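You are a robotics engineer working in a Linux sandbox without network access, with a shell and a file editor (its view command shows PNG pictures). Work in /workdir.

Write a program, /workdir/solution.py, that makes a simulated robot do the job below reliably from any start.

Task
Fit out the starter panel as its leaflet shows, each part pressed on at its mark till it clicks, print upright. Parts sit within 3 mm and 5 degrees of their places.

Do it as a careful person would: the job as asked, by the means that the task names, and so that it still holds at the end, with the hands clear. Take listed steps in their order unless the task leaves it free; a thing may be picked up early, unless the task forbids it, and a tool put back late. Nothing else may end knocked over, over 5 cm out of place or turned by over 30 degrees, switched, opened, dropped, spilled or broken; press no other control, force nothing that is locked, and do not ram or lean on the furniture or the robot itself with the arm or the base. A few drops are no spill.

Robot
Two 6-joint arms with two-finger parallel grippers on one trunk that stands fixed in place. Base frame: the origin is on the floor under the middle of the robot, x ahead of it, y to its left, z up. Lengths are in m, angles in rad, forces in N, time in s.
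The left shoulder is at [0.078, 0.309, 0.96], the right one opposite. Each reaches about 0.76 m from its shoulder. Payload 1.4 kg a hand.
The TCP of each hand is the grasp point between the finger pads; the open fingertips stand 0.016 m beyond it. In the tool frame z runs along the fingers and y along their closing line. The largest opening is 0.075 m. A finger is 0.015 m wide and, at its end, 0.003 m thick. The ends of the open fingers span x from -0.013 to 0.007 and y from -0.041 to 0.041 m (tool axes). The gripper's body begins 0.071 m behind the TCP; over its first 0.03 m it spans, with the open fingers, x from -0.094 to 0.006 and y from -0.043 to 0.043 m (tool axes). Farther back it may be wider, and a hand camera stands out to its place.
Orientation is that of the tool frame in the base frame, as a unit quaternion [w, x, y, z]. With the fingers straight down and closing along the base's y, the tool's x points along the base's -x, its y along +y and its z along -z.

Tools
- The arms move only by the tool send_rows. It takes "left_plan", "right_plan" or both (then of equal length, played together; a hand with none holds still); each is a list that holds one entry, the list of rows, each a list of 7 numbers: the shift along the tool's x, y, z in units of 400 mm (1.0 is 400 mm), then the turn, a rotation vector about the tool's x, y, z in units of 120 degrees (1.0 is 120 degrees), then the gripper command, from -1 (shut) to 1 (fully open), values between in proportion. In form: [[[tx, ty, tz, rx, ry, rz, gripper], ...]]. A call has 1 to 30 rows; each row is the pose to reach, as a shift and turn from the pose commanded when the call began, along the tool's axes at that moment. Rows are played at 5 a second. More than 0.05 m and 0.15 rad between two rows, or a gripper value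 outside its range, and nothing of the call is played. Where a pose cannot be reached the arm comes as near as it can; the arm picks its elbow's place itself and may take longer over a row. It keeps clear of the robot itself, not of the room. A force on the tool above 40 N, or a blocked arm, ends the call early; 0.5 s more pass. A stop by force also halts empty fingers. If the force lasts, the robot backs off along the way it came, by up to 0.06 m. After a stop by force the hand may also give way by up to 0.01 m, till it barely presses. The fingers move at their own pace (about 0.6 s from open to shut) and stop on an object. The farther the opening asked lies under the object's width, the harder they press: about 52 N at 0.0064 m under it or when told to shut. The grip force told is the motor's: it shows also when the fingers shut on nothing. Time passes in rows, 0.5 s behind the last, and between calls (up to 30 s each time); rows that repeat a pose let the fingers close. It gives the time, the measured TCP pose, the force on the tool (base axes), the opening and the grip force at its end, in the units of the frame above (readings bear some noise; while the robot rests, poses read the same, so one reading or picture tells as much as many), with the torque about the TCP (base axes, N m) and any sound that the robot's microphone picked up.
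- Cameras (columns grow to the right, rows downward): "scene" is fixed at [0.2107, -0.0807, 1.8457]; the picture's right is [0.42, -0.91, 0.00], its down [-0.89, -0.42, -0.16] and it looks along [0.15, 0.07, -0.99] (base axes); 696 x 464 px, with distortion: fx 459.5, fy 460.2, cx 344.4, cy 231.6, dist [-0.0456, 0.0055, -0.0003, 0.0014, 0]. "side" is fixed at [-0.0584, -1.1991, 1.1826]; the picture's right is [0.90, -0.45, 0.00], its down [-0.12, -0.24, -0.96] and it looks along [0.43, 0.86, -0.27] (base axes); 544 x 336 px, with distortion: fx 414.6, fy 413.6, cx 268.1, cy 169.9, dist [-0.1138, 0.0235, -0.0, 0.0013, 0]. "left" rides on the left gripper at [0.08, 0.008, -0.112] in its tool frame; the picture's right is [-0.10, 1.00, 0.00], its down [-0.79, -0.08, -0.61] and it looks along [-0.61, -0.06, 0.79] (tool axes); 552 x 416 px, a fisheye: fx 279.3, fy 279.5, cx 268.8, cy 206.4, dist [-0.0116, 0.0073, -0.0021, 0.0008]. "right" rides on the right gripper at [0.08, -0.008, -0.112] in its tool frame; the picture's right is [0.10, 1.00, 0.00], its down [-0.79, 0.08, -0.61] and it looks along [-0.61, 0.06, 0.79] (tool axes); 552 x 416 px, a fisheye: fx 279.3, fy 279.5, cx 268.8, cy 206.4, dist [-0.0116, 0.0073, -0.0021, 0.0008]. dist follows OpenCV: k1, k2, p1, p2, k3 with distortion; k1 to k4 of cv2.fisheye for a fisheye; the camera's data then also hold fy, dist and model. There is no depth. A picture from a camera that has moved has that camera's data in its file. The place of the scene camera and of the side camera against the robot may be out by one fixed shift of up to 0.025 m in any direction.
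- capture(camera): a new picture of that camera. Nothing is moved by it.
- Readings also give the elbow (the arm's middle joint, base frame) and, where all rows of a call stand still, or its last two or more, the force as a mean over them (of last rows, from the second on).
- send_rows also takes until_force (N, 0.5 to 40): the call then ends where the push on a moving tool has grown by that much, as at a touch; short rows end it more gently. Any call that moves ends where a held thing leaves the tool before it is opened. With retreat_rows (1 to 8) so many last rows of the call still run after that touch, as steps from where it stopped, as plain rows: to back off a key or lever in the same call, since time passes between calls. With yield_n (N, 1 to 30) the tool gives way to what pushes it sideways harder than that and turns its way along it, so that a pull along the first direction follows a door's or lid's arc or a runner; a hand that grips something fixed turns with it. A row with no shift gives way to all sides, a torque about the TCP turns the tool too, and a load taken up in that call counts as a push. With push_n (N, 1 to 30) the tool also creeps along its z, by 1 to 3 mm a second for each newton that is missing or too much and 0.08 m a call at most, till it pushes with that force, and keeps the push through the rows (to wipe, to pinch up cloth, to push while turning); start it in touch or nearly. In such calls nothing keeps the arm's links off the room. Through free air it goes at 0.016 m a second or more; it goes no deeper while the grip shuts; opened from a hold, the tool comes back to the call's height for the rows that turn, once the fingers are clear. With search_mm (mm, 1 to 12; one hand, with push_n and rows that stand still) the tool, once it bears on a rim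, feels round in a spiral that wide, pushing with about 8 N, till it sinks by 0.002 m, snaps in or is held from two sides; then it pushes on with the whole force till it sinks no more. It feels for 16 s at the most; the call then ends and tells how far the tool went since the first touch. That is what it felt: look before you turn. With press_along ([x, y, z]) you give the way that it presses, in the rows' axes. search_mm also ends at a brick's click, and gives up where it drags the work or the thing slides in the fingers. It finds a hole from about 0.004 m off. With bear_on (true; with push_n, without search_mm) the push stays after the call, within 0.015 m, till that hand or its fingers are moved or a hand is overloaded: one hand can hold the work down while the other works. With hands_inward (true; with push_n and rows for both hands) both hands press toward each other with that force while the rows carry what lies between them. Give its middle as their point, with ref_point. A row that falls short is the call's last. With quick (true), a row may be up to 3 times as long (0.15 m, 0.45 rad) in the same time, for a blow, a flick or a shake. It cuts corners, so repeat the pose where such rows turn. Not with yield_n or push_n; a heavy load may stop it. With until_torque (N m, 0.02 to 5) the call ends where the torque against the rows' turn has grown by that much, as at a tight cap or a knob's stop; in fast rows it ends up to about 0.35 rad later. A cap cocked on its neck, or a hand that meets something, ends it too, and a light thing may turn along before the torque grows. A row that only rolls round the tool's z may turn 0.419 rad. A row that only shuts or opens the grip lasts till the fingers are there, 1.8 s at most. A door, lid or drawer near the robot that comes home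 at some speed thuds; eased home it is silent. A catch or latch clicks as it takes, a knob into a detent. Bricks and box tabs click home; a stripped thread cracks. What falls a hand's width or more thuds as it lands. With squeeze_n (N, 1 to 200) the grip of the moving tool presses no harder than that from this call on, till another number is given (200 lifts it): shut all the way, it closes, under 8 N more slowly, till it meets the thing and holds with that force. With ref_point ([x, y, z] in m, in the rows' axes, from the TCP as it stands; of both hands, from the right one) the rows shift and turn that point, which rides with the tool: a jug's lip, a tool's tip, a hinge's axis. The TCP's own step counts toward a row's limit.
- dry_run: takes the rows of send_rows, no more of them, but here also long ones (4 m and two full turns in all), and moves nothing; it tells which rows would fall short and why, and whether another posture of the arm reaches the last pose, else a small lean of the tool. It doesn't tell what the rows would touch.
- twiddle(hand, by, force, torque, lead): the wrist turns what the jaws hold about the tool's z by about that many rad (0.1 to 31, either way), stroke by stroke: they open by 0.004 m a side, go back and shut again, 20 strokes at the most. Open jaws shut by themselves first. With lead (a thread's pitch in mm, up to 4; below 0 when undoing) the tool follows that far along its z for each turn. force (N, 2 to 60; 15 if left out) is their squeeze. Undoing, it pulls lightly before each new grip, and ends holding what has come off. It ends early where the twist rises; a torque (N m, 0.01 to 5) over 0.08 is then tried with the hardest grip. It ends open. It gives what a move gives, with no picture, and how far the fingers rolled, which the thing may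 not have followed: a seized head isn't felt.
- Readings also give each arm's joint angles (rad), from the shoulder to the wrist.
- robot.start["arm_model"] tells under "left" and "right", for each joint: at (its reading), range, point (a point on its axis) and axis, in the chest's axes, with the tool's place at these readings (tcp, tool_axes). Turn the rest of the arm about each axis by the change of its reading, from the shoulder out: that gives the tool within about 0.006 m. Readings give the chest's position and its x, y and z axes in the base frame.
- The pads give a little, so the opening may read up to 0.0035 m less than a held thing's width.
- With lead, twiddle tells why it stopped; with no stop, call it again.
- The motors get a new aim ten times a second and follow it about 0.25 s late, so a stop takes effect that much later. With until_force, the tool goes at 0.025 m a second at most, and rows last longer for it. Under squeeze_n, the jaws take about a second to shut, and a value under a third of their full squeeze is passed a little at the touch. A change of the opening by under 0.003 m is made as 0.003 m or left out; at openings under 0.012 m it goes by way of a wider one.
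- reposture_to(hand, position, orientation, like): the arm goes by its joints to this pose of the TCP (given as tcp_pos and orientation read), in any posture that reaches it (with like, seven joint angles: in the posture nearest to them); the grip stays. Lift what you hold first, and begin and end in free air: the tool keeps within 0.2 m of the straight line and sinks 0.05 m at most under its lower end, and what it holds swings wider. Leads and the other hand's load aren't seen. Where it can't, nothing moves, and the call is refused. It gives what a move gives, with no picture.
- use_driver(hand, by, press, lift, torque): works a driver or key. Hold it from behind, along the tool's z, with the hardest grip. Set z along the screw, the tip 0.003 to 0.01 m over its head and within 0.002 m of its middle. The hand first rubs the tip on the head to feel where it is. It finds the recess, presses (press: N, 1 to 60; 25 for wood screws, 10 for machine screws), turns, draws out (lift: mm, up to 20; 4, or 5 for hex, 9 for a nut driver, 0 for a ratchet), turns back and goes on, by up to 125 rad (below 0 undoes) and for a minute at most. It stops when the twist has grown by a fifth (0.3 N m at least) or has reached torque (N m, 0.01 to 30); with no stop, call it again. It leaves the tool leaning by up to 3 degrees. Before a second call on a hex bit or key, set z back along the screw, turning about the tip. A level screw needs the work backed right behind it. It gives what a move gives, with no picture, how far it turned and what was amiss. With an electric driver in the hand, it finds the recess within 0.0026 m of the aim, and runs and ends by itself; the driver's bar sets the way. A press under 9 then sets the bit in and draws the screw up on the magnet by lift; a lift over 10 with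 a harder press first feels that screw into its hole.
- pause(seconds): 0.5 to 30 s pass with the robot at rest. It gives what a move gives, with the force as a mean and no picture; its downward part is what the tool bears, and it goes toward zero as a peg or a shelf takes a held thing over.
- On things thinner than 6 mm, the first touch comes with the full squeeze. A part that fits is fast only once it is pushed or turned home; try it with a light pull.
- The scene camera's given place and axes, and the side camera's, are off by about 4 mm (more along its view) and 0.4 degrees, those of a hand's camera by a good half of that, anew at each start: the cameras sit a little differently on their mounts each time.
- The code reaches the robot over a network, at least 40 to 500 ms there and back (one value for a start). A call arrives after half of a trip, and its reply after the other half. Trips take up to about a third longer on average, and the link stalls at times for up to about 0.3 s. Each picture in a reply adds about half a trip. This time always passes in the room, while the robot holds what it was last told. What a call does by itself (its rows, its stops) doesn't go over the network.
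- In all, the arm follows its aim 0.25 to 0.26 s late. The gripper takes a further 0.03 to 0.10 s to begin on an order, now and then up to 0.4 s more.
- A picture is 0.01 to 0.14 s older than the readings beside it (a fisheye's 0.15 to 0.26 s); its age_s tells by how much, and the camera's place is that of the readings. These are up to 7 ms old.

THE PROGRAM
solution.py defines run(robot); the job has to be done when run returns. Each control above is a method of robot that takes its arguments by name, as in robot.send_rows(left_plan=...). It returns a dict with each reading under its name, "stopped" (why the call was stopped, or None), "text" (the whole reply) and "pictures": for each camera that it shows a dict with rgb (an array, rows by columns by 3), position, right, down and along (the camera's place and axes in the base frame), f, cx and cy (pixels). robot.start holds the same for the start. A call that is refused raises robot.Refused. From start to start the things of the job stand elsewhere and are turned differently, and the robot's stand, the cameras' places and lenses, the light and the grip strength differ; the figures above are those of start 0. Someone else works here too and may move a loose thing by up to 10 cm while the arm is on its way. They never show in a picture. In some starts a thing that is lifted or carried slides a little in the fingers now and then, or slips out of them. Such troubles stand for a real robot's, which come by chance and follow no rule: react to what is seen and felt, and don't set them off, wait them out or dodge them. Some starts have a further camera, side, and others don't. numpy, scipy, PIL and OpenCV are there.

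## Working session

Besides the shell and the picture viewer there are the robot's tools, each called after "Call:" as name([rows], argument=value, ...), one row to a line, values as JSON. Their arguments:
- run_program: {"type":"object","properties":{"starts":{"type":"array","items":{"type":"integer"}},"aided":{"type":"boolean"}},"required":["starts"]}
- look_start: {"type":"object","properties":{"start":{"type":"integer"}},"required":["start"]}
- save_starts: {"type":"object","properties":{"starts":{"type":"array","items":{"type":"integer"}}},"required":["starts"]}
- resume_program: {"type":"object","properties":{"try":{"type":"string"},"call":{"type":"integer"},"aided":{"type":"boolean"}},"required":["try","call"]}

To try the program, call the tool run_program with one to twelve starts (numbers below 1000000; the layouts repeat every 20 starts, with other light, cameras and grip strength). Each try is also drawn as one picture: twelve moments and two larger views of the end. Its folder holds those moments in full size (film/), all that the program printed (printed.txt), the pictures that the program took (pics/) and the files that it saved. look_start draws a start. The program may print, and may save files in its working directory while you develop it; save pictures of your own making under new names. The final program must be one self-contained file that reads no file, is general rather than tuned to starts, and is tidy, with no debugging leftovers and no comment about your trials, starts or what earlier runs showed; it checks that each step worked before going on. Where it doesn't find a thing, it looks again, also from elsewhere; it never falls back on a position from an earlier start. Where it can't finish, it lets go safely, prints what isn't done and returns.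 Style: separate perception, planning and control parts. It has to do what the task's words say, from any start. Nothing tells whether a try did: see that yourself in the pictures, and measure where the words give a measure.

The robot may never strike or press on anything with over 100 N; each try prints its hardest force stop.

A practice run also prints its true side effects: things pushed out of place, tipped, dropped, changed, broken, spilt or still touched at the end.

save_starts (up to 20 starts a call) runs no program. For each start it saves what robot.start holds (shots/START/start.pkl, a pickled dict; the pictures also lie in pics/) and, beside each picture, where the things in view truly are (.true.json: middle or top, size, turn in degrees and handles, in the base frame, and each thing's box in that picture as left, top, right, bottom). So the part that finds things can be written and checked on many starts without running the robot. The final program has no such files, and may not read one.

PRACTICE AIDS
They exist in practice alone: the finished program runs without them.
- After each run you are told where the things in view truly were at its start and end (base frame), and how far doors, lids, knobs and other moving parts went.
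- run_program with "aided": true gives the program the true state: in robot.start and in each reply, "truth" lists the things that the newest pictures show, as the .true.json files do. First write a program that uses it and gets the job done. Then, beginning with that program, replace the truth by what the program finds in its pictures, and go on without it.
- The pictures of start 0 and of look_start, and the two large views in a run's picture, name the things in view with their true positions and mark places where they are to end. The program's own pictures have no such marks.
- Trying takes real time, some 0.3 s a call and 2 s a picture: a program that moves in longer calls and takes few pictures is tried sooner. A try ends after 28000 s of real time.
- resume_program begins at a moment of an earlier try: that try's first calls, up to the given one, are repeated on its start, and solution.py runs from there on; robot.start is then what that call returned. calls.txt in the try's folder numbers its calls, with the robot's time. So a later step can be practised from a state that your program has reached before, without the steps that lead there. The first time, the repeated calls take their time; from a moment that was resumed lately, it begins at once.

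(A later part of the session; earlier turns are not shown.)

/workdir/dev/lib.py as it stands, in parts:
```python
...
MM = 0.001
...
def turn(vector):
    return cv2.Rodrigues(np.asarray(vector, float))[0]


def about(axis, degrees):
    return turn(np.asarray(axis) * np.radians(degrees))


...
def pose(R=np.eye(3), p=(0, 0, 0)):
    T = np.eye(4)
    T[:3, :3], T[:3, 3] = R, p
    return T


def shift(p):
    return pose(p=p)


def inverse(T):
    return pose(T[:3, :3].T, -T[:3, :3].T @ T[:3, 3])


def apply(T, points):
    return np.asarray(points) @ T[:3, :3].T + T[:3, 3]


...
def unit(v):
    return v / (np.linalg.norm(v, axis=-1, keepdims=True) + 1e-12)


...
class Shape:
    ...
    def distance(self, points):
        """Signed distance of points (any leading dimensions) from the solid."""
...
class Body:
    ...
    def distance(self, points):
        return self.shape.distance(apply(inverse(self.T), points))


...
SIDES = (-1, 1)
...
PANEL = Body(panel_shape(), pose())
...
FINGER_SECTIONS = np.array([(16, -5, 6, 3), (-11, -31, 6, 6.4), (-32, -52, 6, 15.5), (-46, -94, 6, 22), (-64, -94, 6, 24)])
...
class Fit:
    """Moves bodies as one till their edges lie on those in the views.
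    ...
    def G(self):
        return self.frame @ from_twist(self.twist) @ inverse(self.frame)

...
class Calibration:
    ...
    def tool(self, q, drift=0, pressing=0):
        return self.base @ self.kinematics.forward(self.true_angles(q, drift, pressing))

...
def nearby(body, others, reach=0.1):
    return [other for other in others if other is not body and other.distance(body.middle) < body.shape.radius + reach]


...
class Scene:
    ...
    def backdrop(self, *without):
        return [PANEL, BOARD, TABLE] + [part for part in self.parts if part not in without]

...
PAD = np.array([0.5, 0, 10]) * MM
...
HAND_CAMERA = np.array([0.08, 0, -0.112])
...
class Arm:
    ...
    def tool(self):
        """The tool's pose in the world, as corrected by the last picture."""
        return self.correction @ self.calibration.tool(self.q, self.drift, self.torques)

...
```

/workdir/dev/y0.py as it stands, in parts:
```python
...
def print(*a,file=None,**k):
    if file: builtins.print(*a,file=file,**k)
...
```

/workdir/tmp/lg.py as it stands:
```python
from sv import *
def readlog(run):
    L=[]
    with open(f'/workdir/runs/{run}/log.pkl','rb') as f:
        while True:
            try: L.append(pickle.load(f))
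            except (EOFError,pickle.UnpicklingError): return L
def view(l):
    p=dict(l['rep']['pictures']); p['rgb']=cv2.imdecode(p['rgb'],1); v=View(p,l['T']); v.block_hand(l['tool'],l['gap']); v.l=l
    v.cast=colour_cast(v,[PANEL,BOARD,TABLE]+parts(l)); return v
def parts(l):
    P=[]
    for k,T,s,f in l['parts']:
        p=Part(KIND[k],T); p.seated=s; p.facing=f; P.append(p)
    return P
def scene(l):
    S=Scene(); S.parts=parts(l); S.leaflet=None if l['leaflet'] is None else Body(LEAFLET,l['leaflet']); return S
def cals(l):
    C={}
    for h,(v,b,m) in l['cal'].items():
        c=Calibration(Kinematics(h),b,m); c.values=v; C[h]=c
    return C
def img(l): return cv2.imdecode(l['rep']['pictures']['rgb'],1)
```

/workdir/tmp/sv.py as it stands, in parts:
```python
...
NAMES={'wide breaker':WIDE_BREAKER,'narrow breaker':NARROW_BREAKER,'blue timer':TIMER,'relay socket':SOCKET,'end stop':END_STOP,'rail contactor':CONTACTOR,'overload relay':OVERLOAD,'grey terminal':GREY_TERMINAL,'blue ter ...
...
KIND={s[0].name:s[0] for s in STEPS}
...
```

```bash
cd /workdir; cat > tmp/q7.py <<'EOF'
from lg import *
xs=np.arange(-90,16,3); zs=np.arange(-50,22,3); G=np.array([(x,0,z) for z in zs for x in xs])*MM; D=np.full(len(G),1.)
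for s in sys.argv[1:]:
    L=readlog(s.split('/')[-1]); last=None; seen=set()
    for l in L:
        if 'T' in l and l['parts']: last=l; P=[p for p in parts(l) if p.seated]+[PANEL]; h=l['cam']; c=cals(l)[h]; corr=l['tool']@inverse(c.tool(l['q'],0,l.get('torques',0)))
        if last is None or l['kind']!='send_rows' or last['cam']!=(l.get('follow') or l.get('nudge') or [h])[0]: continue
        r=l['rep']; T=corr@c.tool(np.delete(r[h+'_joint angles'],2),0,l.get('tq',0))
        if T[2,3]>.11 or abs(T[0,3])>.12: continue
        g=r[h+'_finger_gap']/2+.001
        for sd in SIDES:
            W=apply(T,G+sd*g*Y)
            for p in P: D=np.minimum(D,p.distance(W))
print('   ',''.join('%3d'%x for x in xs))
for z,row in zip(zs,D.reshape(len(zs),-1)):
    b=np.interp(-z,-FINGER_SECTIONS[:,0],FINGER_SECTIONS[:,1]); print('%3d'%z,''.join('  #' if b<=x<=6 and z<=16 and d>.0005 else '  .' if d>.0045 else '%3d'%round(d*1000) for x,d in zip(xs,row)))
EOF
python tmp/q7.py runs/013* | cut -c1-4,35-
```

```text
    -60-57-54-51-48-45-42-39-36-33-30-27-24-21-18-15-12 -9 -6 -3  0  3  6  9 12 15
-50   #  #  #  #  #  #  #  #  #  #  #  #  #  #  #  #  #  #  #  #  #  #  #  .  .  .
-47   #  #  #  #  #  #  #  #  #  #  #  #  #  #  #  #  #  #  #  #  #  #  #  .  .  .
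-44   #  #  #  #  #  #  #  #  #  #  #  #  #  #  #  #  #  #  #  #  #  #  #  .  .  .
-41   #  #  #  #  #  #  #  #  #  #  #  #  #  #  #  #  #  #  #  #  #  #  #  .  .  4
-38   #  #  #  #  #  #  #  #  #  #  #  #  #  #  #  #  #  #  #  #  #  #  #  4  4  3
-35   #  #  #  #  #  #  #  #  #  #  #  #  #  #  #  #  #  #  #  #  #  #  #  3  3  2
-32   .  .  .  #  #  #  #  #  #  #  #  #  #  #  #  #  #  #  #  #  #  #  #  3  3  2
-29   .  .  .  .  #  #  #  #  #  #  #  #  #  #  #  #  #  #  #  #  #  #  #  3  3  2
-26   .  .  .  .  .  #  #  #  #  #  #  #  #  #  #  #  #  #  #  #  #  #  #  4  3  2
-23   4  .  .  .  .  .  #  #  #  #  #  #  #  #  #  #  #  #  #  #  #  #  #  4  3  2
-20   2  4  .  .  .  .  .  #  #  #  #  #  #  #  #  #  #  #  #  #  #  #  #  3  2  0
-17   0  2  4  .  .  .  .  .  #  #  #  #  #  #  #  #  #  #  #  #  #  #  #  2 -1 -2
-14  -1 -1  1  3  .  .  .  .  .  #  #  #  #  #  #  #  #  #  #  #  #  #  #  2 -1 -3
-11  -1 -1 -1  1  3  .  .  .  .  .  #  #  #  #  #  #  #  #  #  #  #  #  #  2  0 -3
 -8  -1 -1 -1 -1  1  2  4  .  .  .  .  #  #  #  #  #  #  #  #  #  #  #  # -1 -1 -3
 -5  -1 -1 -1 -1 -1  0  2  4  4  .  .  .  #  #  #  #  #  #  #  #  #  #  # -1 -4 -4
 -2  -1 -1 -1 -1 -1 -1  0  1  1  3  4  3  3  #  #  #  #  #  #  #  #  #  # -1 -4 -7
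  1  -1 -1 -1 -1 -1 -1 -1 -2  0  2  1  0  0  2  #  #  #  #  #  #  #  #  # -1 -4 -7
  4  -2 -2 -2 -2 -2 -2 -2 -2 -1 -1 -2 -2 -1  1  4  #  #  #  #  #  #  #  # -1 -4 -7
  7  -2 -2 -2 -2 -2 -2 -2 -2 -3 -3 -3 -3 -2  0  3  4  #  #  #  #  #  #  # -1 -4 -7
 10  -3 -2 -2 -2 -2 -3 -3 -3 -3 -3 -3 -3 -2 -1  1  1  3  #  #  #  #  #  # -1 -4 -7
 13  -3 -3 -3 -3 -3 -3 -3 -3 -3 -3 -3 -3 -2 -1 -1 -1  1  2  #  #  #  #  # -1 -4 -7
 16  -3 -4 -4 -4 -3 -3 -3 -3 -3 -3 -3 -3 -3 -2 -1 -2 -2  0  2  #  #  #  # -1 -4 -7
 19  -4 -4 -4 -4 -3 -4 -4 -4 -4 -3 -3 -3 -3 -3 -2 -2 -2 -2 -1  1  1  2  0 -1 -4 -7
```

```bash
cd /workdir; grep -h -B3 "isn't where\|doesn't show" runs/013*/out.txt | grep -v "^--" | cut -c1-170 | grep -v "SEARCH" | awk 'NR<=14 || (NR>=21&&NR<=26) || (NR>=37 && NR<=54) || NR>=65' | head -60
```

```text
f1.6 f0.7 f3.0 f3.8 f1.1 f1.4 f1.0 f5.8 f5.5 f0.9 f0.9 f2.7 f4.0 f1.3 f2.1 f4.4 f2.2 f3.3 f3.5 f2.6 f2.9 f1.3 f0.9 f2.1 f1.3 f1.8 f2.2 f4.0 f2.8 f1.9 f1.4 MISSING []
STEP 0 wide breaker left down cost 18.7 at [-196.7  158.6    9.7] up [ 1.  0. -0.] z [-0.2  0.3 -0.9] pad [22.  35.5 23. ] y [-0.  0. -1.] # 73 cpu 31 min 3
f3.4 f7.1     #77 m0.94 e5.0      confirm wide breaker 0.82 moved 5.6 10.9
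  SETBACK the wide breaker isn't where it was
f2.9 2.9 11.0 6.6 4.6 3.0 2.5     #96 m0.82 e3.8      confirm wide breaker 0.77 moved 0.7 0.4
f2.0 2.0 1.7 0.6    gap 47.2 of 44.6
f13.8     #102 m0.82 e5.8      load ['0.17', '0.18', '0.21'] [  0.3  -0.1  -1.7   3.4  24.  -11.2] chi 367
  SETBACK the wide breaker doesn't show in the hand as it was taken
STEP 1 narrow breaker right press cost 18.9 at [-325.6   64.9   29.5] up [-0.  0.  1.] z [-0.9  0.  -0.4] pad [ 0.   0.  56.6] y [ 0. -1. -0.] # 137 cpu 36 min 7
f5.6     #139 m0.00 e0.0      confirm narrow breaker 0.56 moved 3.5 0.8
f4.0 4.0 2.9     #142 m0.99 e0.0      confirm narrow breaker 0.00 moved 0.5 0.1
  SETBACK the narrow breaker isn't where it was
STEP 1 narrow breaker right press cost 18.9 at [-325.7   65.2   29.2] up [ 0. -0.  1.] z [-0.9 -0.  -0.4] pad [ 0.   0.  56.6] y [ 0. -1. -0.] # 155 cpu 39 min 8
f2.3 f11.8     #160 m0.00 e0.0      confirm narrow breaker 0.51 moved 2.2 1.7
STEP 1 narrow breaker right press cost 18.9 at [-325.7   65.3   29.2] up [ 0. -0.  1.] z [-0.9  0.  -0.4] pad [ 0.   0.  56.6] y [ 0. -1. -0.] # 196 cpu 47 min 9
f2.2 f4.0     #201 m0.00 e0.0      confirm narrow breaker 0.60 moved 2.7 1.9
f2.2 2.3     #203 m0.99 e1.3      confirm narrow breaker 0.00 moved 0.7 0.1
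  SETBACK the narrow breaker isn't where it was
f0.5 0.5     #557 m0.85 e0.4      load ['0.80'] [ 0.  -0.1 -0.   0.1  5.3 -1. ] chi 0
   at [-0.3 -1.   0.1 -2.8  2.3 -4.1] 1.0
f1.3 1.3     #655 m0.86 e1.6      load ['0.69'] [ 0.  -0.1  0.1 -1.4  9.9  1.1] chi 0
   at [ 0.   0.2  0.9  2.   3.1 -0.9] 0.9
f0.9 0.9 1.0 0.4     #659 m0.87 e1.5      load ['0.00', '0.00', '0.00'] [0. 0. 0. 0. 0. 0.] chi 0
  SETBACK the grey terminal doesn't show in the hand as it was taken
      confirm narrow breaker 0.76 moved 0.2 0.4
STEP 0 wide breaker left down cost 11.8 at [-221.6   58.2   18.7] up [ 1.  0. -0.] z [ 0.7  0.4 -0.6] pad [17.   0.  56.6] y [0. 1. 0.] # 115 cpu 40 min 5
f2.3     #117 m0.48 e2.2      confirm wide breaker 0.16 moved 2.7 2.9
  SETBACK the wide breaker isn't where it was
FAILED 0
STEP 1 narrow breaker left press cost 2.6 at [-325.7  -55.1   29.2] up [ 0. -0.  1.] z [ 0. -0. -1.] pad [ 0.   0.  36.5] y [-1. -0.  0.] # 221 cpu 66 min 9
f4.4     #223 m0.64 e1.1      confirm narrow breaker 0.23 moved 2.7 3.1
  SETBACK the narrow breaker isn't where it was
      confirm timer 0.79 moved 0.8 0.9
STEP 1 narrow breaker left press cost 2.8 at [-325.9   65.1   29.3] up [-0. -0.  1.] z [-0. -0. -1.] pad [ 0.   0.  36.5] y [-1. -0.  0.] # 233 cpu 70 min 10
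f2.3     #235 m0.66 e1.7      confirm narrow breaker 0.81 moved 0.3 0.2
  SETBACK the wide breaker near the narrow breaker isn't where it was
f1.6 1.7     #751 m0.77 e1.2      load ['0.81'] [ 0.2 -0.1  0.1 -0.3 17.  -1.1] chi 1
   at [ 0.7  0.1  2.2  1.9  4.6 -5. ] 2.3
f1.5 1.5     #838 m0.84 e1.5      load ['0.70'] [ 0.1  0.   0.1  0.6 16.2 -0.4] chi 1
   at [-0.5  0.3  1.5  0.5  6.4 -0.4] 1.6
f2.2 0.5     #840 m0.83 e1.0      load ['0.00', '0.00', '0.00'] [0. 0. 0. 0. 0. 0.] chi 0
  SETBACK the grey terminal doesn't show in the hand as it was taken
f3.9     #395 m0.75 e2.7      load ['0.83'] [ 0.1 -0.1 -0.2  0.3 -5.8  2.6] chi 2
   goal [1. 0. 0. 0. 0. 0.] leeway 0.1
f1.9 1.9     #397 m0.75 e1.7      load ['0.00', '0.00', '0.00'] [0. 0. 0. 0. 0. 0.] chi 0
  SETBACK the relay socket doesn't show in the hand as it was taken
f3.7     #425 m0.79 e2.1      load ['0.81'] [ 0.2  0.  -0.2  0.2 17.6  0.5] chi 10
   goal [1. 0. 0. 0. 0. 0.] leeway 0.1
f1.4 1.5     #427 m0.74 e3.0      load ['0.00', '0.00', '0.00'] [0. 0. 0. 0. 0. 0.] chi 0
  SETBACK the relay socket doesn't show in the hand as it was taken
f4.4     #454 m0.79 e1.9      load ['0.79'] [-0.2  0.   0.2 -0.3  8.4  1.3] chi 9
   goal [1. 0. 0. 0. 0. 0.] leeway 0.1
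f2.8 2.8 3.0 2.0     #458 m0.74 e0.9      load ['0.00', '0.00', '0.00'] [0. 0. 0. 0. 0. 0.] chi 0
  SETBACK the relay socket doesn't show in the hand as it was taken
f6.3 6.4 4.2 0.7     #486 m0.75 e0.6      load ['0.78'] [-0.2 -0.  -0.1 -1.3 -0.1  1.5] chi 2
   at [ 1.1 -0.8 -0.5  1.9  4.7  1.5] 1.5
f2.1 2.2 0.8 0.9 0.9 0.6 0.9     #494 m0.74 e0.4      load ['0.00', '0.00', '0.00'] [0. 0. 0. 0. 0. 0.] chi 0
  SETBACK the relay socket doesn't show in the hand as it was taken
   SEATED grey terminal [  1.2   0.    0.5 -11.6   5.1   0.5]
STEP 11 blue terminal right down cost 15.5 at [ 374.8 -107.    -5.1] up [-1.   0.1 -0.1] z [-0.1  0.1 -1. ] pad [-3.6  0.  21.1] y [0. 1. 0.] # 904 cpu 152 min 43
```

```bash
cd /workdir; cat > tmp/q8.py <<'EOF'
from lg import *
np.set_printoptions(precision=1,formatter={'float':lambda x:'%4.1f'%x})
def holds(run):
    L=readlog(run); c=[t for t in L[0]['rep']['truth'] if t['name']=='rail contactor'][0]['centre']; W=pose(about(Z,-90),(c[0]+.055,c[1]-.185,.7368)); H=[]; cur=None
    for l in L:
        if 'T' not in l: continue
        if l['load'] is None: cur=None; continue
        if cur is None: cur=[]; H.append(cur)
        k,T=l['parts'][l['load']][:2]; m=apply(T,KIND[k].shape.middle)
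        tr=[apply(inverse(W),t['centre']) for t in l['rep'].get('truth',[]) if NAMES.get(t['name']) is KIND[k]]
        l['true']=min(tr,key=lambda t:np.linalg.norm(t-m)) if tr else None; cur.append(l)
    return H
def err(h,G):
    k=KIND[h[0]['parts'][h[0]['load']][0]]
    e=[apply(l['tool']@G,k.shape.middle)-l['true'] for l in h[1:7] if l['true'] is not None and abs(l['true'][0])<.1 and not l['torques'].any()]
    e=[x for x in e if np.linalg.norm(x)<.01]
    return np.mean(e,0)*1000 if len(e)>1 else None
def fit(l,G,los,tr=1.4*MM,ry=.035):
    v=view(l); S=scene(l); p=S.parts[l['load']]; p.T=l['tool']@G
    d=unit(apply(inverse(l['tool']),p.middle)-HAND_CAMERA); fr=l['tool']@shift(PAD)@pose(turn(Y*np.arctan2(d[0],d[2])))
    f=Fit([v],[p],nearby(p,S.backdrop()),fr,np.array([tr,.6*MM,los,.012,ry,.012])); return inverse(l['tool'])@f.G@p.T
if __name__=='__main__':
    A=[]
    for run in sys.argv[1:]:
        for h in holds(run.split('/')[-1]):
            l=h[0]; k,T=l['parts'][l['load']][:2]; G=inverse(l['tool'])@T
            if err(h,G) is None: continue
            G2=fit(l,G,.1*MM); E=[err(h,g) for g in (G,fit(l,G,1.4*MM),G2,fit(l,G,.1*MM,ry=.003),fit(h[1],G,1.4*MM))]; A.append(E)
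            if '-v' in os.environ.get('V',''): print(run[-2:],'%4d'%l['n'],k[-6:],l['cam'][0],'%3.0f'%np.degrees(np.arctan2(-h[1]['tool'][2,0],-h[1]['tool'][2,2])),*[e[::2] for e in E])
    A=np.array(A); np.set_printoptions(formatter={'float':lambda x:'%5.2f'%x}); print(np.c_[A.mean(0),A.std(0),np.abs(A).max(0)])
EOF
V=-v python tmp/q8.py runs/013*
```

```text
20  183 reaker l  26 [ 0.1  0.2] [ 0.2  0.1] [ 0.2  0.3] [ 0.2  0.1] [ 0.1  0.5]
20  300 reaker r -22 [-0.3  0.2] [-0.5  0.5] [-0.4  0.2] [-0.4  0.2] [-0.3  0.3]
20  389 timer r -16 [-0.7  6.7] [-0.9  7.0] [-0.8  6.7] [-0.8  6.7] [-0.2  1.8]
20  440 timer r -15 [ 2.3  6.8] [ 2.2  7.0] [ 2.3  6.8] [ 2.3  6.8] [ 0.1  1.1]
20  524 socket r  -8 [-0.2 -0.1] [ 0.5 -0.8] [ 0.1  0.0] [ 0.0 -0.0] [ 0.5 -0.9]
20  637 d stop r  -1 [ 0.4 -0.2] [ 0.5  0.1] [ 0.6 -0.1] [ 0.6 -0.1] [ 0.8 -0.3]
20  682 tactor l  -0 [-0.3 -0.6] [-0.3 -0.3] [-0.3 -0.6] [-0.3 -0.6] [-0.3 -0.4]
20  730  relay r  15 [ 0.1  0.3] [-0.2  0.2] [-0.1  0.3] [-0.0  0.4] [-0.2 -0.1]Traceback (most recent call last):
  File "/workdir/tmp/q8.py", line 29, in <module>
    if '-v' in os.environ.get('V',''): print(run[-2:],'%4d'%l['n'],k[-6:],l['cam'][0],'%3.0f'%np.degrees(np.arctan2(-h[1]['tool'][2,0],-h[1]['tool'][2,2])),*[e[::2] for e in E])
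                                                                                                                                                              ~^^^^^
TypeError: 'NoneType' object is not subscriptable
```

```bash
cd /workdir; sed -i 's/e=\[x for x in e if np.linalg.norm(x)<.01\]/e=[x for x in e if np.linalg.norm(x)<.02]/' tmp/q8.py; V=-v python tmp/q8.py runs/013* | tail -n +9 | cut -c1-80
```

```text
20  805 rminal r -42 [ 9.6 -2.2] [ 9.6 -2.4] [ 9.7 -2.2] [ 9.8 -2.2] [10.8 -2.2]
20  923 rminal r  -7 [ 0.5  0.1] [ 0.8  0.1] [ 0.8  0.2] [ 0.7  0.2] [ 0.9 -0.1]
22  108 reaker r  61 [-1.9  1.7] [-1.4  0.3] [-1.6  0.1] [-1.7  0.2] [-1.4  0.3]
22  214 reaker l  22 [ 0.4  0.4] [ 0.8  0.3] [ 0.6  0.4] [ 0.6  0.5] [ 0.7  0.3]
22  249 timer l  21 [ 0.5 -0.7] [ 0.7 -0.0] [ 0.9 -0.3] [ 0.9 -0.2] [ 0.5 -0.1]
22  347 socket r  -8 [-0.4 -0.1] [ 0.6 -0.5] [ 0.3  0.2] [ 0.2  0.1] [ 0.6 -0.5]
22  416 d stop r  -0 [ 0.0 -0.0] [-0.1  0.6] [ 0.2  0.1] [ 0.2  0.1] [ 0.2 -0.0]
22  456 tactor l   1 [-0.5 -0.9] [-0.4 -0.4] [-0.3 -0.8] [-0.3 -0.8] [-0.4 -0.2]
22  491  relay r  15 [-1.0 -0.4] [-0.7 -0.1] [-1.0 -0.4] [-1.0 -0.4] [-0.8 -0.2]
22  552 rminal l  -2 [-0.2 -0.2] [ 0.6  0.3] [ 0.6  0.3] [ 0.6  0.3] [ 1.0 -0.5]
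22  585 rminal l  -1 [-0.4 -0.3] [ 1.0 -0.6] [ 0.5  0.3] [ 0.6  0.4] [ 0.8 -0.2]
22  615 rminal l  -0 [-0.8 -0.3] [ 0.9 -0.6] [ 0.4  0.4] [ 0.4  0.4] [ 0.7 -0.1]
22  651 rminal l   0 [ 0.5 -0.1] [ 1.1 -0.8] [ 0.7 -0.0] [ 0.7  0.0] [ 0.7 -0.3]
22  678 rminal l  -1 [ 0.9  0.2] [ 1.1 -0.6] [ 0.7  0.0] [ 0.7  0.1] [ 1.1 -0.6]
22  727 rminal l   0 [-0.6 -1.1] [ 1.2 -1.1] [ 0.7 -0.2] [ 0.7 -0.2] [ 1.1 -0.9]
22  853 rminal l   0 [-0.1 -0.5] [ 0.9 -1.3] [ 0.3 -0.3] [ 0.4 -0.2] [ 0.6 -0.8]
22  902 rminal l  -1 [ 0.3  0.2] [ 0.5  0.4] [ 0.5  0.4] [ 0.5  0.4] [ 1.2 -0.2]
22 1030 rminal l   0 [ 0.7 -0.4] [ 0.4  0.2] [ 0.7 -0.4] [ 0.7 -0.4] [ 0.5 -0.0]
22 1094 rminal l   1 [ 0.7 -0.5] [ 0.7  0.0] [ 1.0 -0.4] [ 1.0 -0.3] [ 1.1 -0.5]
37  254 reaker l  -0 [ 0.5 -0.7] [-0.1 -0.5] [-0.1 -0.5] [-0.1 -0.5] [-0.2 -0.6]
37  292 reaker l  -0 [-0.3 -0.3] [ 0.2  0.0] [ 0.3 -0.0] [ 0.2 -0.0] [ 0.2 -0.3]
37  422 timer l  -1 [-0.2 -0.2] [-0.4  0.2] [-0.2 -0.2] [-0.2 -0.2] [ 0.0 -0.6]
37  457 socket l   7 [ 0.5 -0.3] [ 1.2 -0.5] [ 0.9 -0.1] [ 0.8 -0.1] [ 0.9 -0.6]
37  542 d stop l  15 [ 0.4  0.6] [ 1.3  0.2] [ 0.8  0.8] [ 0.7  0.9] [ 1.2  0.3]
37  598 tactor l  -0 [ 0.2 -0.7] [-0.1 -0.4] [-0.1 -0.5] [-0.1 -0.5] [-0.2 -0.4]
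37  646  relay r  15 [-0.2 -1.0] [-0.4 -0.1] [-0.7 -0.5] [-0.7 -0.5] [-0.3 -0.2]
37  694  relay r  15 [-1.7 -0.2] [-1.5 -0.1] [-1.6 -0.2] [-1.6 -0.2] [-1.3  0.1]
37  747 rminal l   1 [ 0.2  0.8] [ 0.3  0.3] [ 0.1  0.7] [ 0.0  0.7] [ 0.3  0.3]
37  773 rminal l  -1 [-0.2  0.6] [-0.2  0.1] [-0.4  0.5] [-0.3  0.5] [ 0.0  0.2]
37  805 rminal l  -0 [-0.4  0.7] [-0.3  0.5] [-0.4  0.7] [-0.5  0.7] [ 0.0  0.0]
37  833 rminal l  -0 [ 0.3  0.4] [-0.0 -0.1] [-0.2  0.1] [-0.1  0.2] [ 0.3 -0.4]
37  860 rminal l  -1 [ 0.1  0.2] [-0.2  0.0] [-0.2  0.1] [-0.2  0.1] [ 0.5 -0.8]
37  911 rminal l  -0 [ 0.4 -0.7] [-0.1 -0.1] [ 0.3 -0.7] [ 0.3 -0.7] [ 0.1 -0.4]
37  968 rminal r  52 [-2.2  1.1] [-2.0  0.9] [-2.2  0.9] [-2.2  0.9] [-2.4  0.8]
37 1066 rminal l  -1 [ 1.0 -0.6] [ 0.6 -0.6] [ 0.7 -0.8] [ 0.7 -0.8] [ 0.4 -0.6]
37 1143 rminal l  -0 [ 0.3  0.6] [ 0.3  0.0] [ 0.1  0.4] [ 0.1  0.5] [ 0.4 -0.2]
t4   83 reaker l   0 [ 0.9 -0.5] [ 0.4 -0.2] [ 0.6 -0.7] [ 0.6 -0.7] [ 0.5 -0.6]
t4  117 reaker l   7 [ 0.5 -0.6] [ 0.8 -0.4] [ 0.8 -0.4] [ 0.8 -0.4] [ 0.6 -0.7]
t4  152 reaker l   7 [-0.3 -1.1] [ 0.4 -0.6] [ 0.4 -0.6] [ 0.4 -0.6] [ 0.5 -0.6]
t4  327 timer l  15 [-0.5 -0.4] [ 0.8 -0.0] [ 0.5  0.3] [ 0.5  0.5] [ 0.5  0.1]
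t4  393 socket l  15 [ 0.2 -0.2] [ 1.3 -0.8] [ 0.4 -0.1] [ 0.4 -0.1] [ 1.0 -0.5]
t4  422 socket l  14 [ 0.2 -1.1] [ 1.3 -1.2] [ 0.7 -0.7] [ 0.6 -0.7] [ 1.1 -1.0]
t4  450 socket l  15 [ 0.0 -0.4] [ 1.0 -1.0] [ 0.2 -0.3] [ 0.1 -0.4] [ 1.2 -1.0]
t4  478 socket l  14 [-0.5  0.1] [ 1.0 -0.6] [-0.2  0.4] [-0.3  0.3] [ 0.5 -0.3]
t4  538 d stop r   0 [ 0.2  1.5] [ 0.2  1.8] [ 0.2  1.5] [ 0.2  1.5] [ 0.1  1.4]
t4  582 tactor l  -0 [-0.1 -0.8] [-0.2 -0.2] [-0.2 -0.5] [-0.2 -0.5] [-0.3 -0.1]
t4  626  relay r   7 [-0.6 -0.6] [-0.5  0.0] [-0.8 -0.4] [-0.8 -0.4] [-0.6 -0.3]
t4  688 rminal l  -0 [ 1.5  0.5] [ 0.6 -0.2] [ 0.6 -0.1] [ 0.6 -0.1] [ 0.9 -0.5]
t4  753 rminal l  -2 [ 1.2  7.8] [-1.6  3.8] [-2.5  5.4] [-2.0  5.9] [-1.6  4.7]
t4  809 rminal l  -0 [ 0.4 -0.2] [ 0.5  0.2] [ 0.7 -0.1] [ 0.7 -0.0] [ 0.7 -0.1]
t4  880 rminal r  52 [-2.0  1.3] [-1.5  0.9] [-1.9  0.9] [-1.9  0.9] [-0.9  0.6]
t4  945 rminal r  52 [-2.3  1.0] [-1.4  0.7] [-2.3  0.5] [-2.3  0.6] [-1.9  0.6]
t4 1072 rminal l  -2 [ 0.3 -0.2] [ 0.8 -0.4] [ 0.6 -0.1] [ 0.7  0.1] [ 0.8 -0.5]
t4 1131 rminal r  53 [-2.7  1.0] [-2.7  0.9] [-2.7  0.9] [-2.7  0.9] [-2.2  1.0]
[[ 0.08 -0.08  0.25  1.50  0.42  1.69  9.60  1.11  7.76]
 [ 0.32 -0.04  0.16  1.50  0.44  1.48  9.65  2.40  7.00]
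 [ 0.15 -0.02  0.29  1.53  0.44  1.47  9.69  2.36  6.79]
 [ 0.16 -0.03  0.30  1.53  0.44  1.49  9.79  2.39  6.79]
 [ 0.34 -0.04 -0.09  1.57  0.42  0.87 10.76  2.22  4.71]]
```

```bash
cd /workdir; wc -l src/*; cat dev/y0.py; cat dev/mk.sh; cat dev/build.sh; df -h . | tail -1
```

```text
    66 src/a_geometry.py
   132 src/b_shapes.py
   139 src/c_kit.py
   135 src/d_robot.py
   221 src/e_vision.py
   155 src/f_calibration.py
   265 src/g_finding.py
   104 src/g_scene.py
   208 src/h_planning.py
   216 src/i_regrasp.py
   192 src/k_arm.py
   353 src/l_skills.py
  2186 total

# ---- dev
import pickle,time,sys,builtins
np.set_printoptions(suppress=True,linewidth=200,precision=1)
cv2.setNumThreads(1)
OUT=open('out.txt','w'); LOGF=open('log.pkl','wb'); CUR={}; N=[0]; CELL=[None]; T0=time.time(); SB=[0]
CAP_MIN=55; CAP_CALLS=1500; CAP_SB=3; ONLY=None; GO_ON=True
class Cap(BaseException): pass
class Skip(BaseException): pass
def print(*a,file=None,**k):
    if file: builtins.print(*a,file=file,**k)
def variant():
    v=N[0]%2==0; note('   snug',v); return v
def flush():
    if CUR: pickle.dump(dict(CUR),LOGF); LOGF.flush(); CUR.clear()
def note(*a,end='\n',look=None,move=None,setback=0,**k):
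    if a: print(*a,file=OUT,flush=True,end=end)
    CUR.update(k)
    if setback:
        SB[0]+=1
        if SB[0]>CAP_SB: raise Skip()
    if look:
        c,v=look; a=c.arm; CELL[0]=c
        CUR.update(T=v.T,tool=a.tool,q=a.q,drift=a.drift,gap=a.gap,torques=a.torques,match=v.match,parts=[(p.kind.name,p.T,p.seated,p.facing) for p in c.scene.parts],load=c.scene.parts.index(c.load) if c.load else None,leaflet=c.scene.leaflet and c.scene.leaflet.T,
                   cal={h:(x.values,x.base,x.mount) for h,x in c.calibrations.items()})
        if c.scene.parts or v.match<.45: note('    #%d m%.2f e%.1f'%(N[0],v.match,1000*np.linalg.norm(apply(v.T,[0,0,.15])-apply(CUR['before'],[0,0,.15]))),end='')
    if move:
        s,m=move; s=[x is s for x in STEPS].index(True); CUR['step']=s
        note('STEP',s,m.part.kind.name,m.hold.hand,'press' if m.pressing else 'down','cost %.1f'%m.cost,'at',m.part.middle*1000,'up',m.part.T[2,:3],'z',(m.part.T@m.hold.reach)[:3,2],'pad',apply(m.hold.grasp,PAD)*1000,'y',m.hold.grasp[:3,1],'#',N[0],'cpu %.0f'%time.process_time(),'min %.0f'%((time.time()-T0)/60))
class Rec:
    def __init__(s,r): s.r=r; s.start=r.start; s.Refused=r.Refused
    def __getattr__(s,n):
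        def f(**k):
            if N[0]>CAP_CALLS or time.time()-T0>60*CAP_MIN: raise Cap()
            flush(); N[0]+=1; rep=getattr(s.r,n)(**k); r=dict(rep); r.pop('text',0)
            if n=='capture':
                p=dict(r['pictures'][k['camera']]); p['rgb']=cv2.imencode('.jpg',np.asarray(p['rgb']),[1,97,cv2.IMWRITE_JPEG_SAMPLING_FACTOR,0x111111])[1]; r['pictures']=p
            CUR.update(n=N[0],kind=n,rep=r,cam=k.get('camera'),held=CELL[0] and CELL[0].load and CELL[0].load.kind.name,tq=CELL[0] and CELL[0].arm.torques)
            odd={x:rep[x] for x in rep if x not in s.start and x!='truth' and 'mean' not in x and 'allow' not in x and 'stop' not in x}
            if n!='capture' and (odd or rep.get('stopped')): note('   !!',N[0],odd,rep.get('stopped'))
            return rep
        return f
def run(robot):
    import traceback
    CUR.update(n=0,kind='start',rep={k:v for k,v in robot.start.items() if k!='pictures'}); res=''
    try:
        cell=Workcell(Rec(robot)); cell.start_up(); note('MISSING',[k.name for k in cell.scene.missing])
        for i,step in enumerate(STEPS):
            if ONLY and i not in ONLY: continue
            if step.base and not any(p.kind is step.base.kind for p in cell.scene.fitted): continue
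            SB[0]=0
            try: ok=do_step(cell,step)
            except Skip: ok=False
            except Exception:
                note(traceback.format_exc()); ok=False; res+='E'
                if res.count('E')>1: raise
            res+=('.' if not SB[0] else str(SB[0])) if ok else 'F'
            if not ok:
                note('FAILED',i)
                if not GO_ON: break
        cell.free_hand(); cell.park()
    except Cap: note('CAP'); res+=' cap'
    except Exception: note(traceback.format_exc()); res+=' exc'
    finally: flush(); note('END calls',N[0],'cpu %.0f'%time.process_time()); builtins.print(res,N[0],'calls %.0f min'%((time.time()-T0)/60))
#!/bin/bash
cd /workdir; bash dev/build.sh; (echo "import os; os.environ['OPENBLAS_NUM_THREADS']='1'"; cat dev/lib.py; for f in "$@"; do cat dev/$f.py; done) > solution.py; python -m py_compile solution.py
#!/bin/bash
cd /workdir; cat src/[a-z]_*.py > dev/lib.py; (cat dev/lib.py; echo; echo "def note(*a,**k): pass") > dev/libn.py
/dev/vda        252G  4.9G   77G   6% /
```

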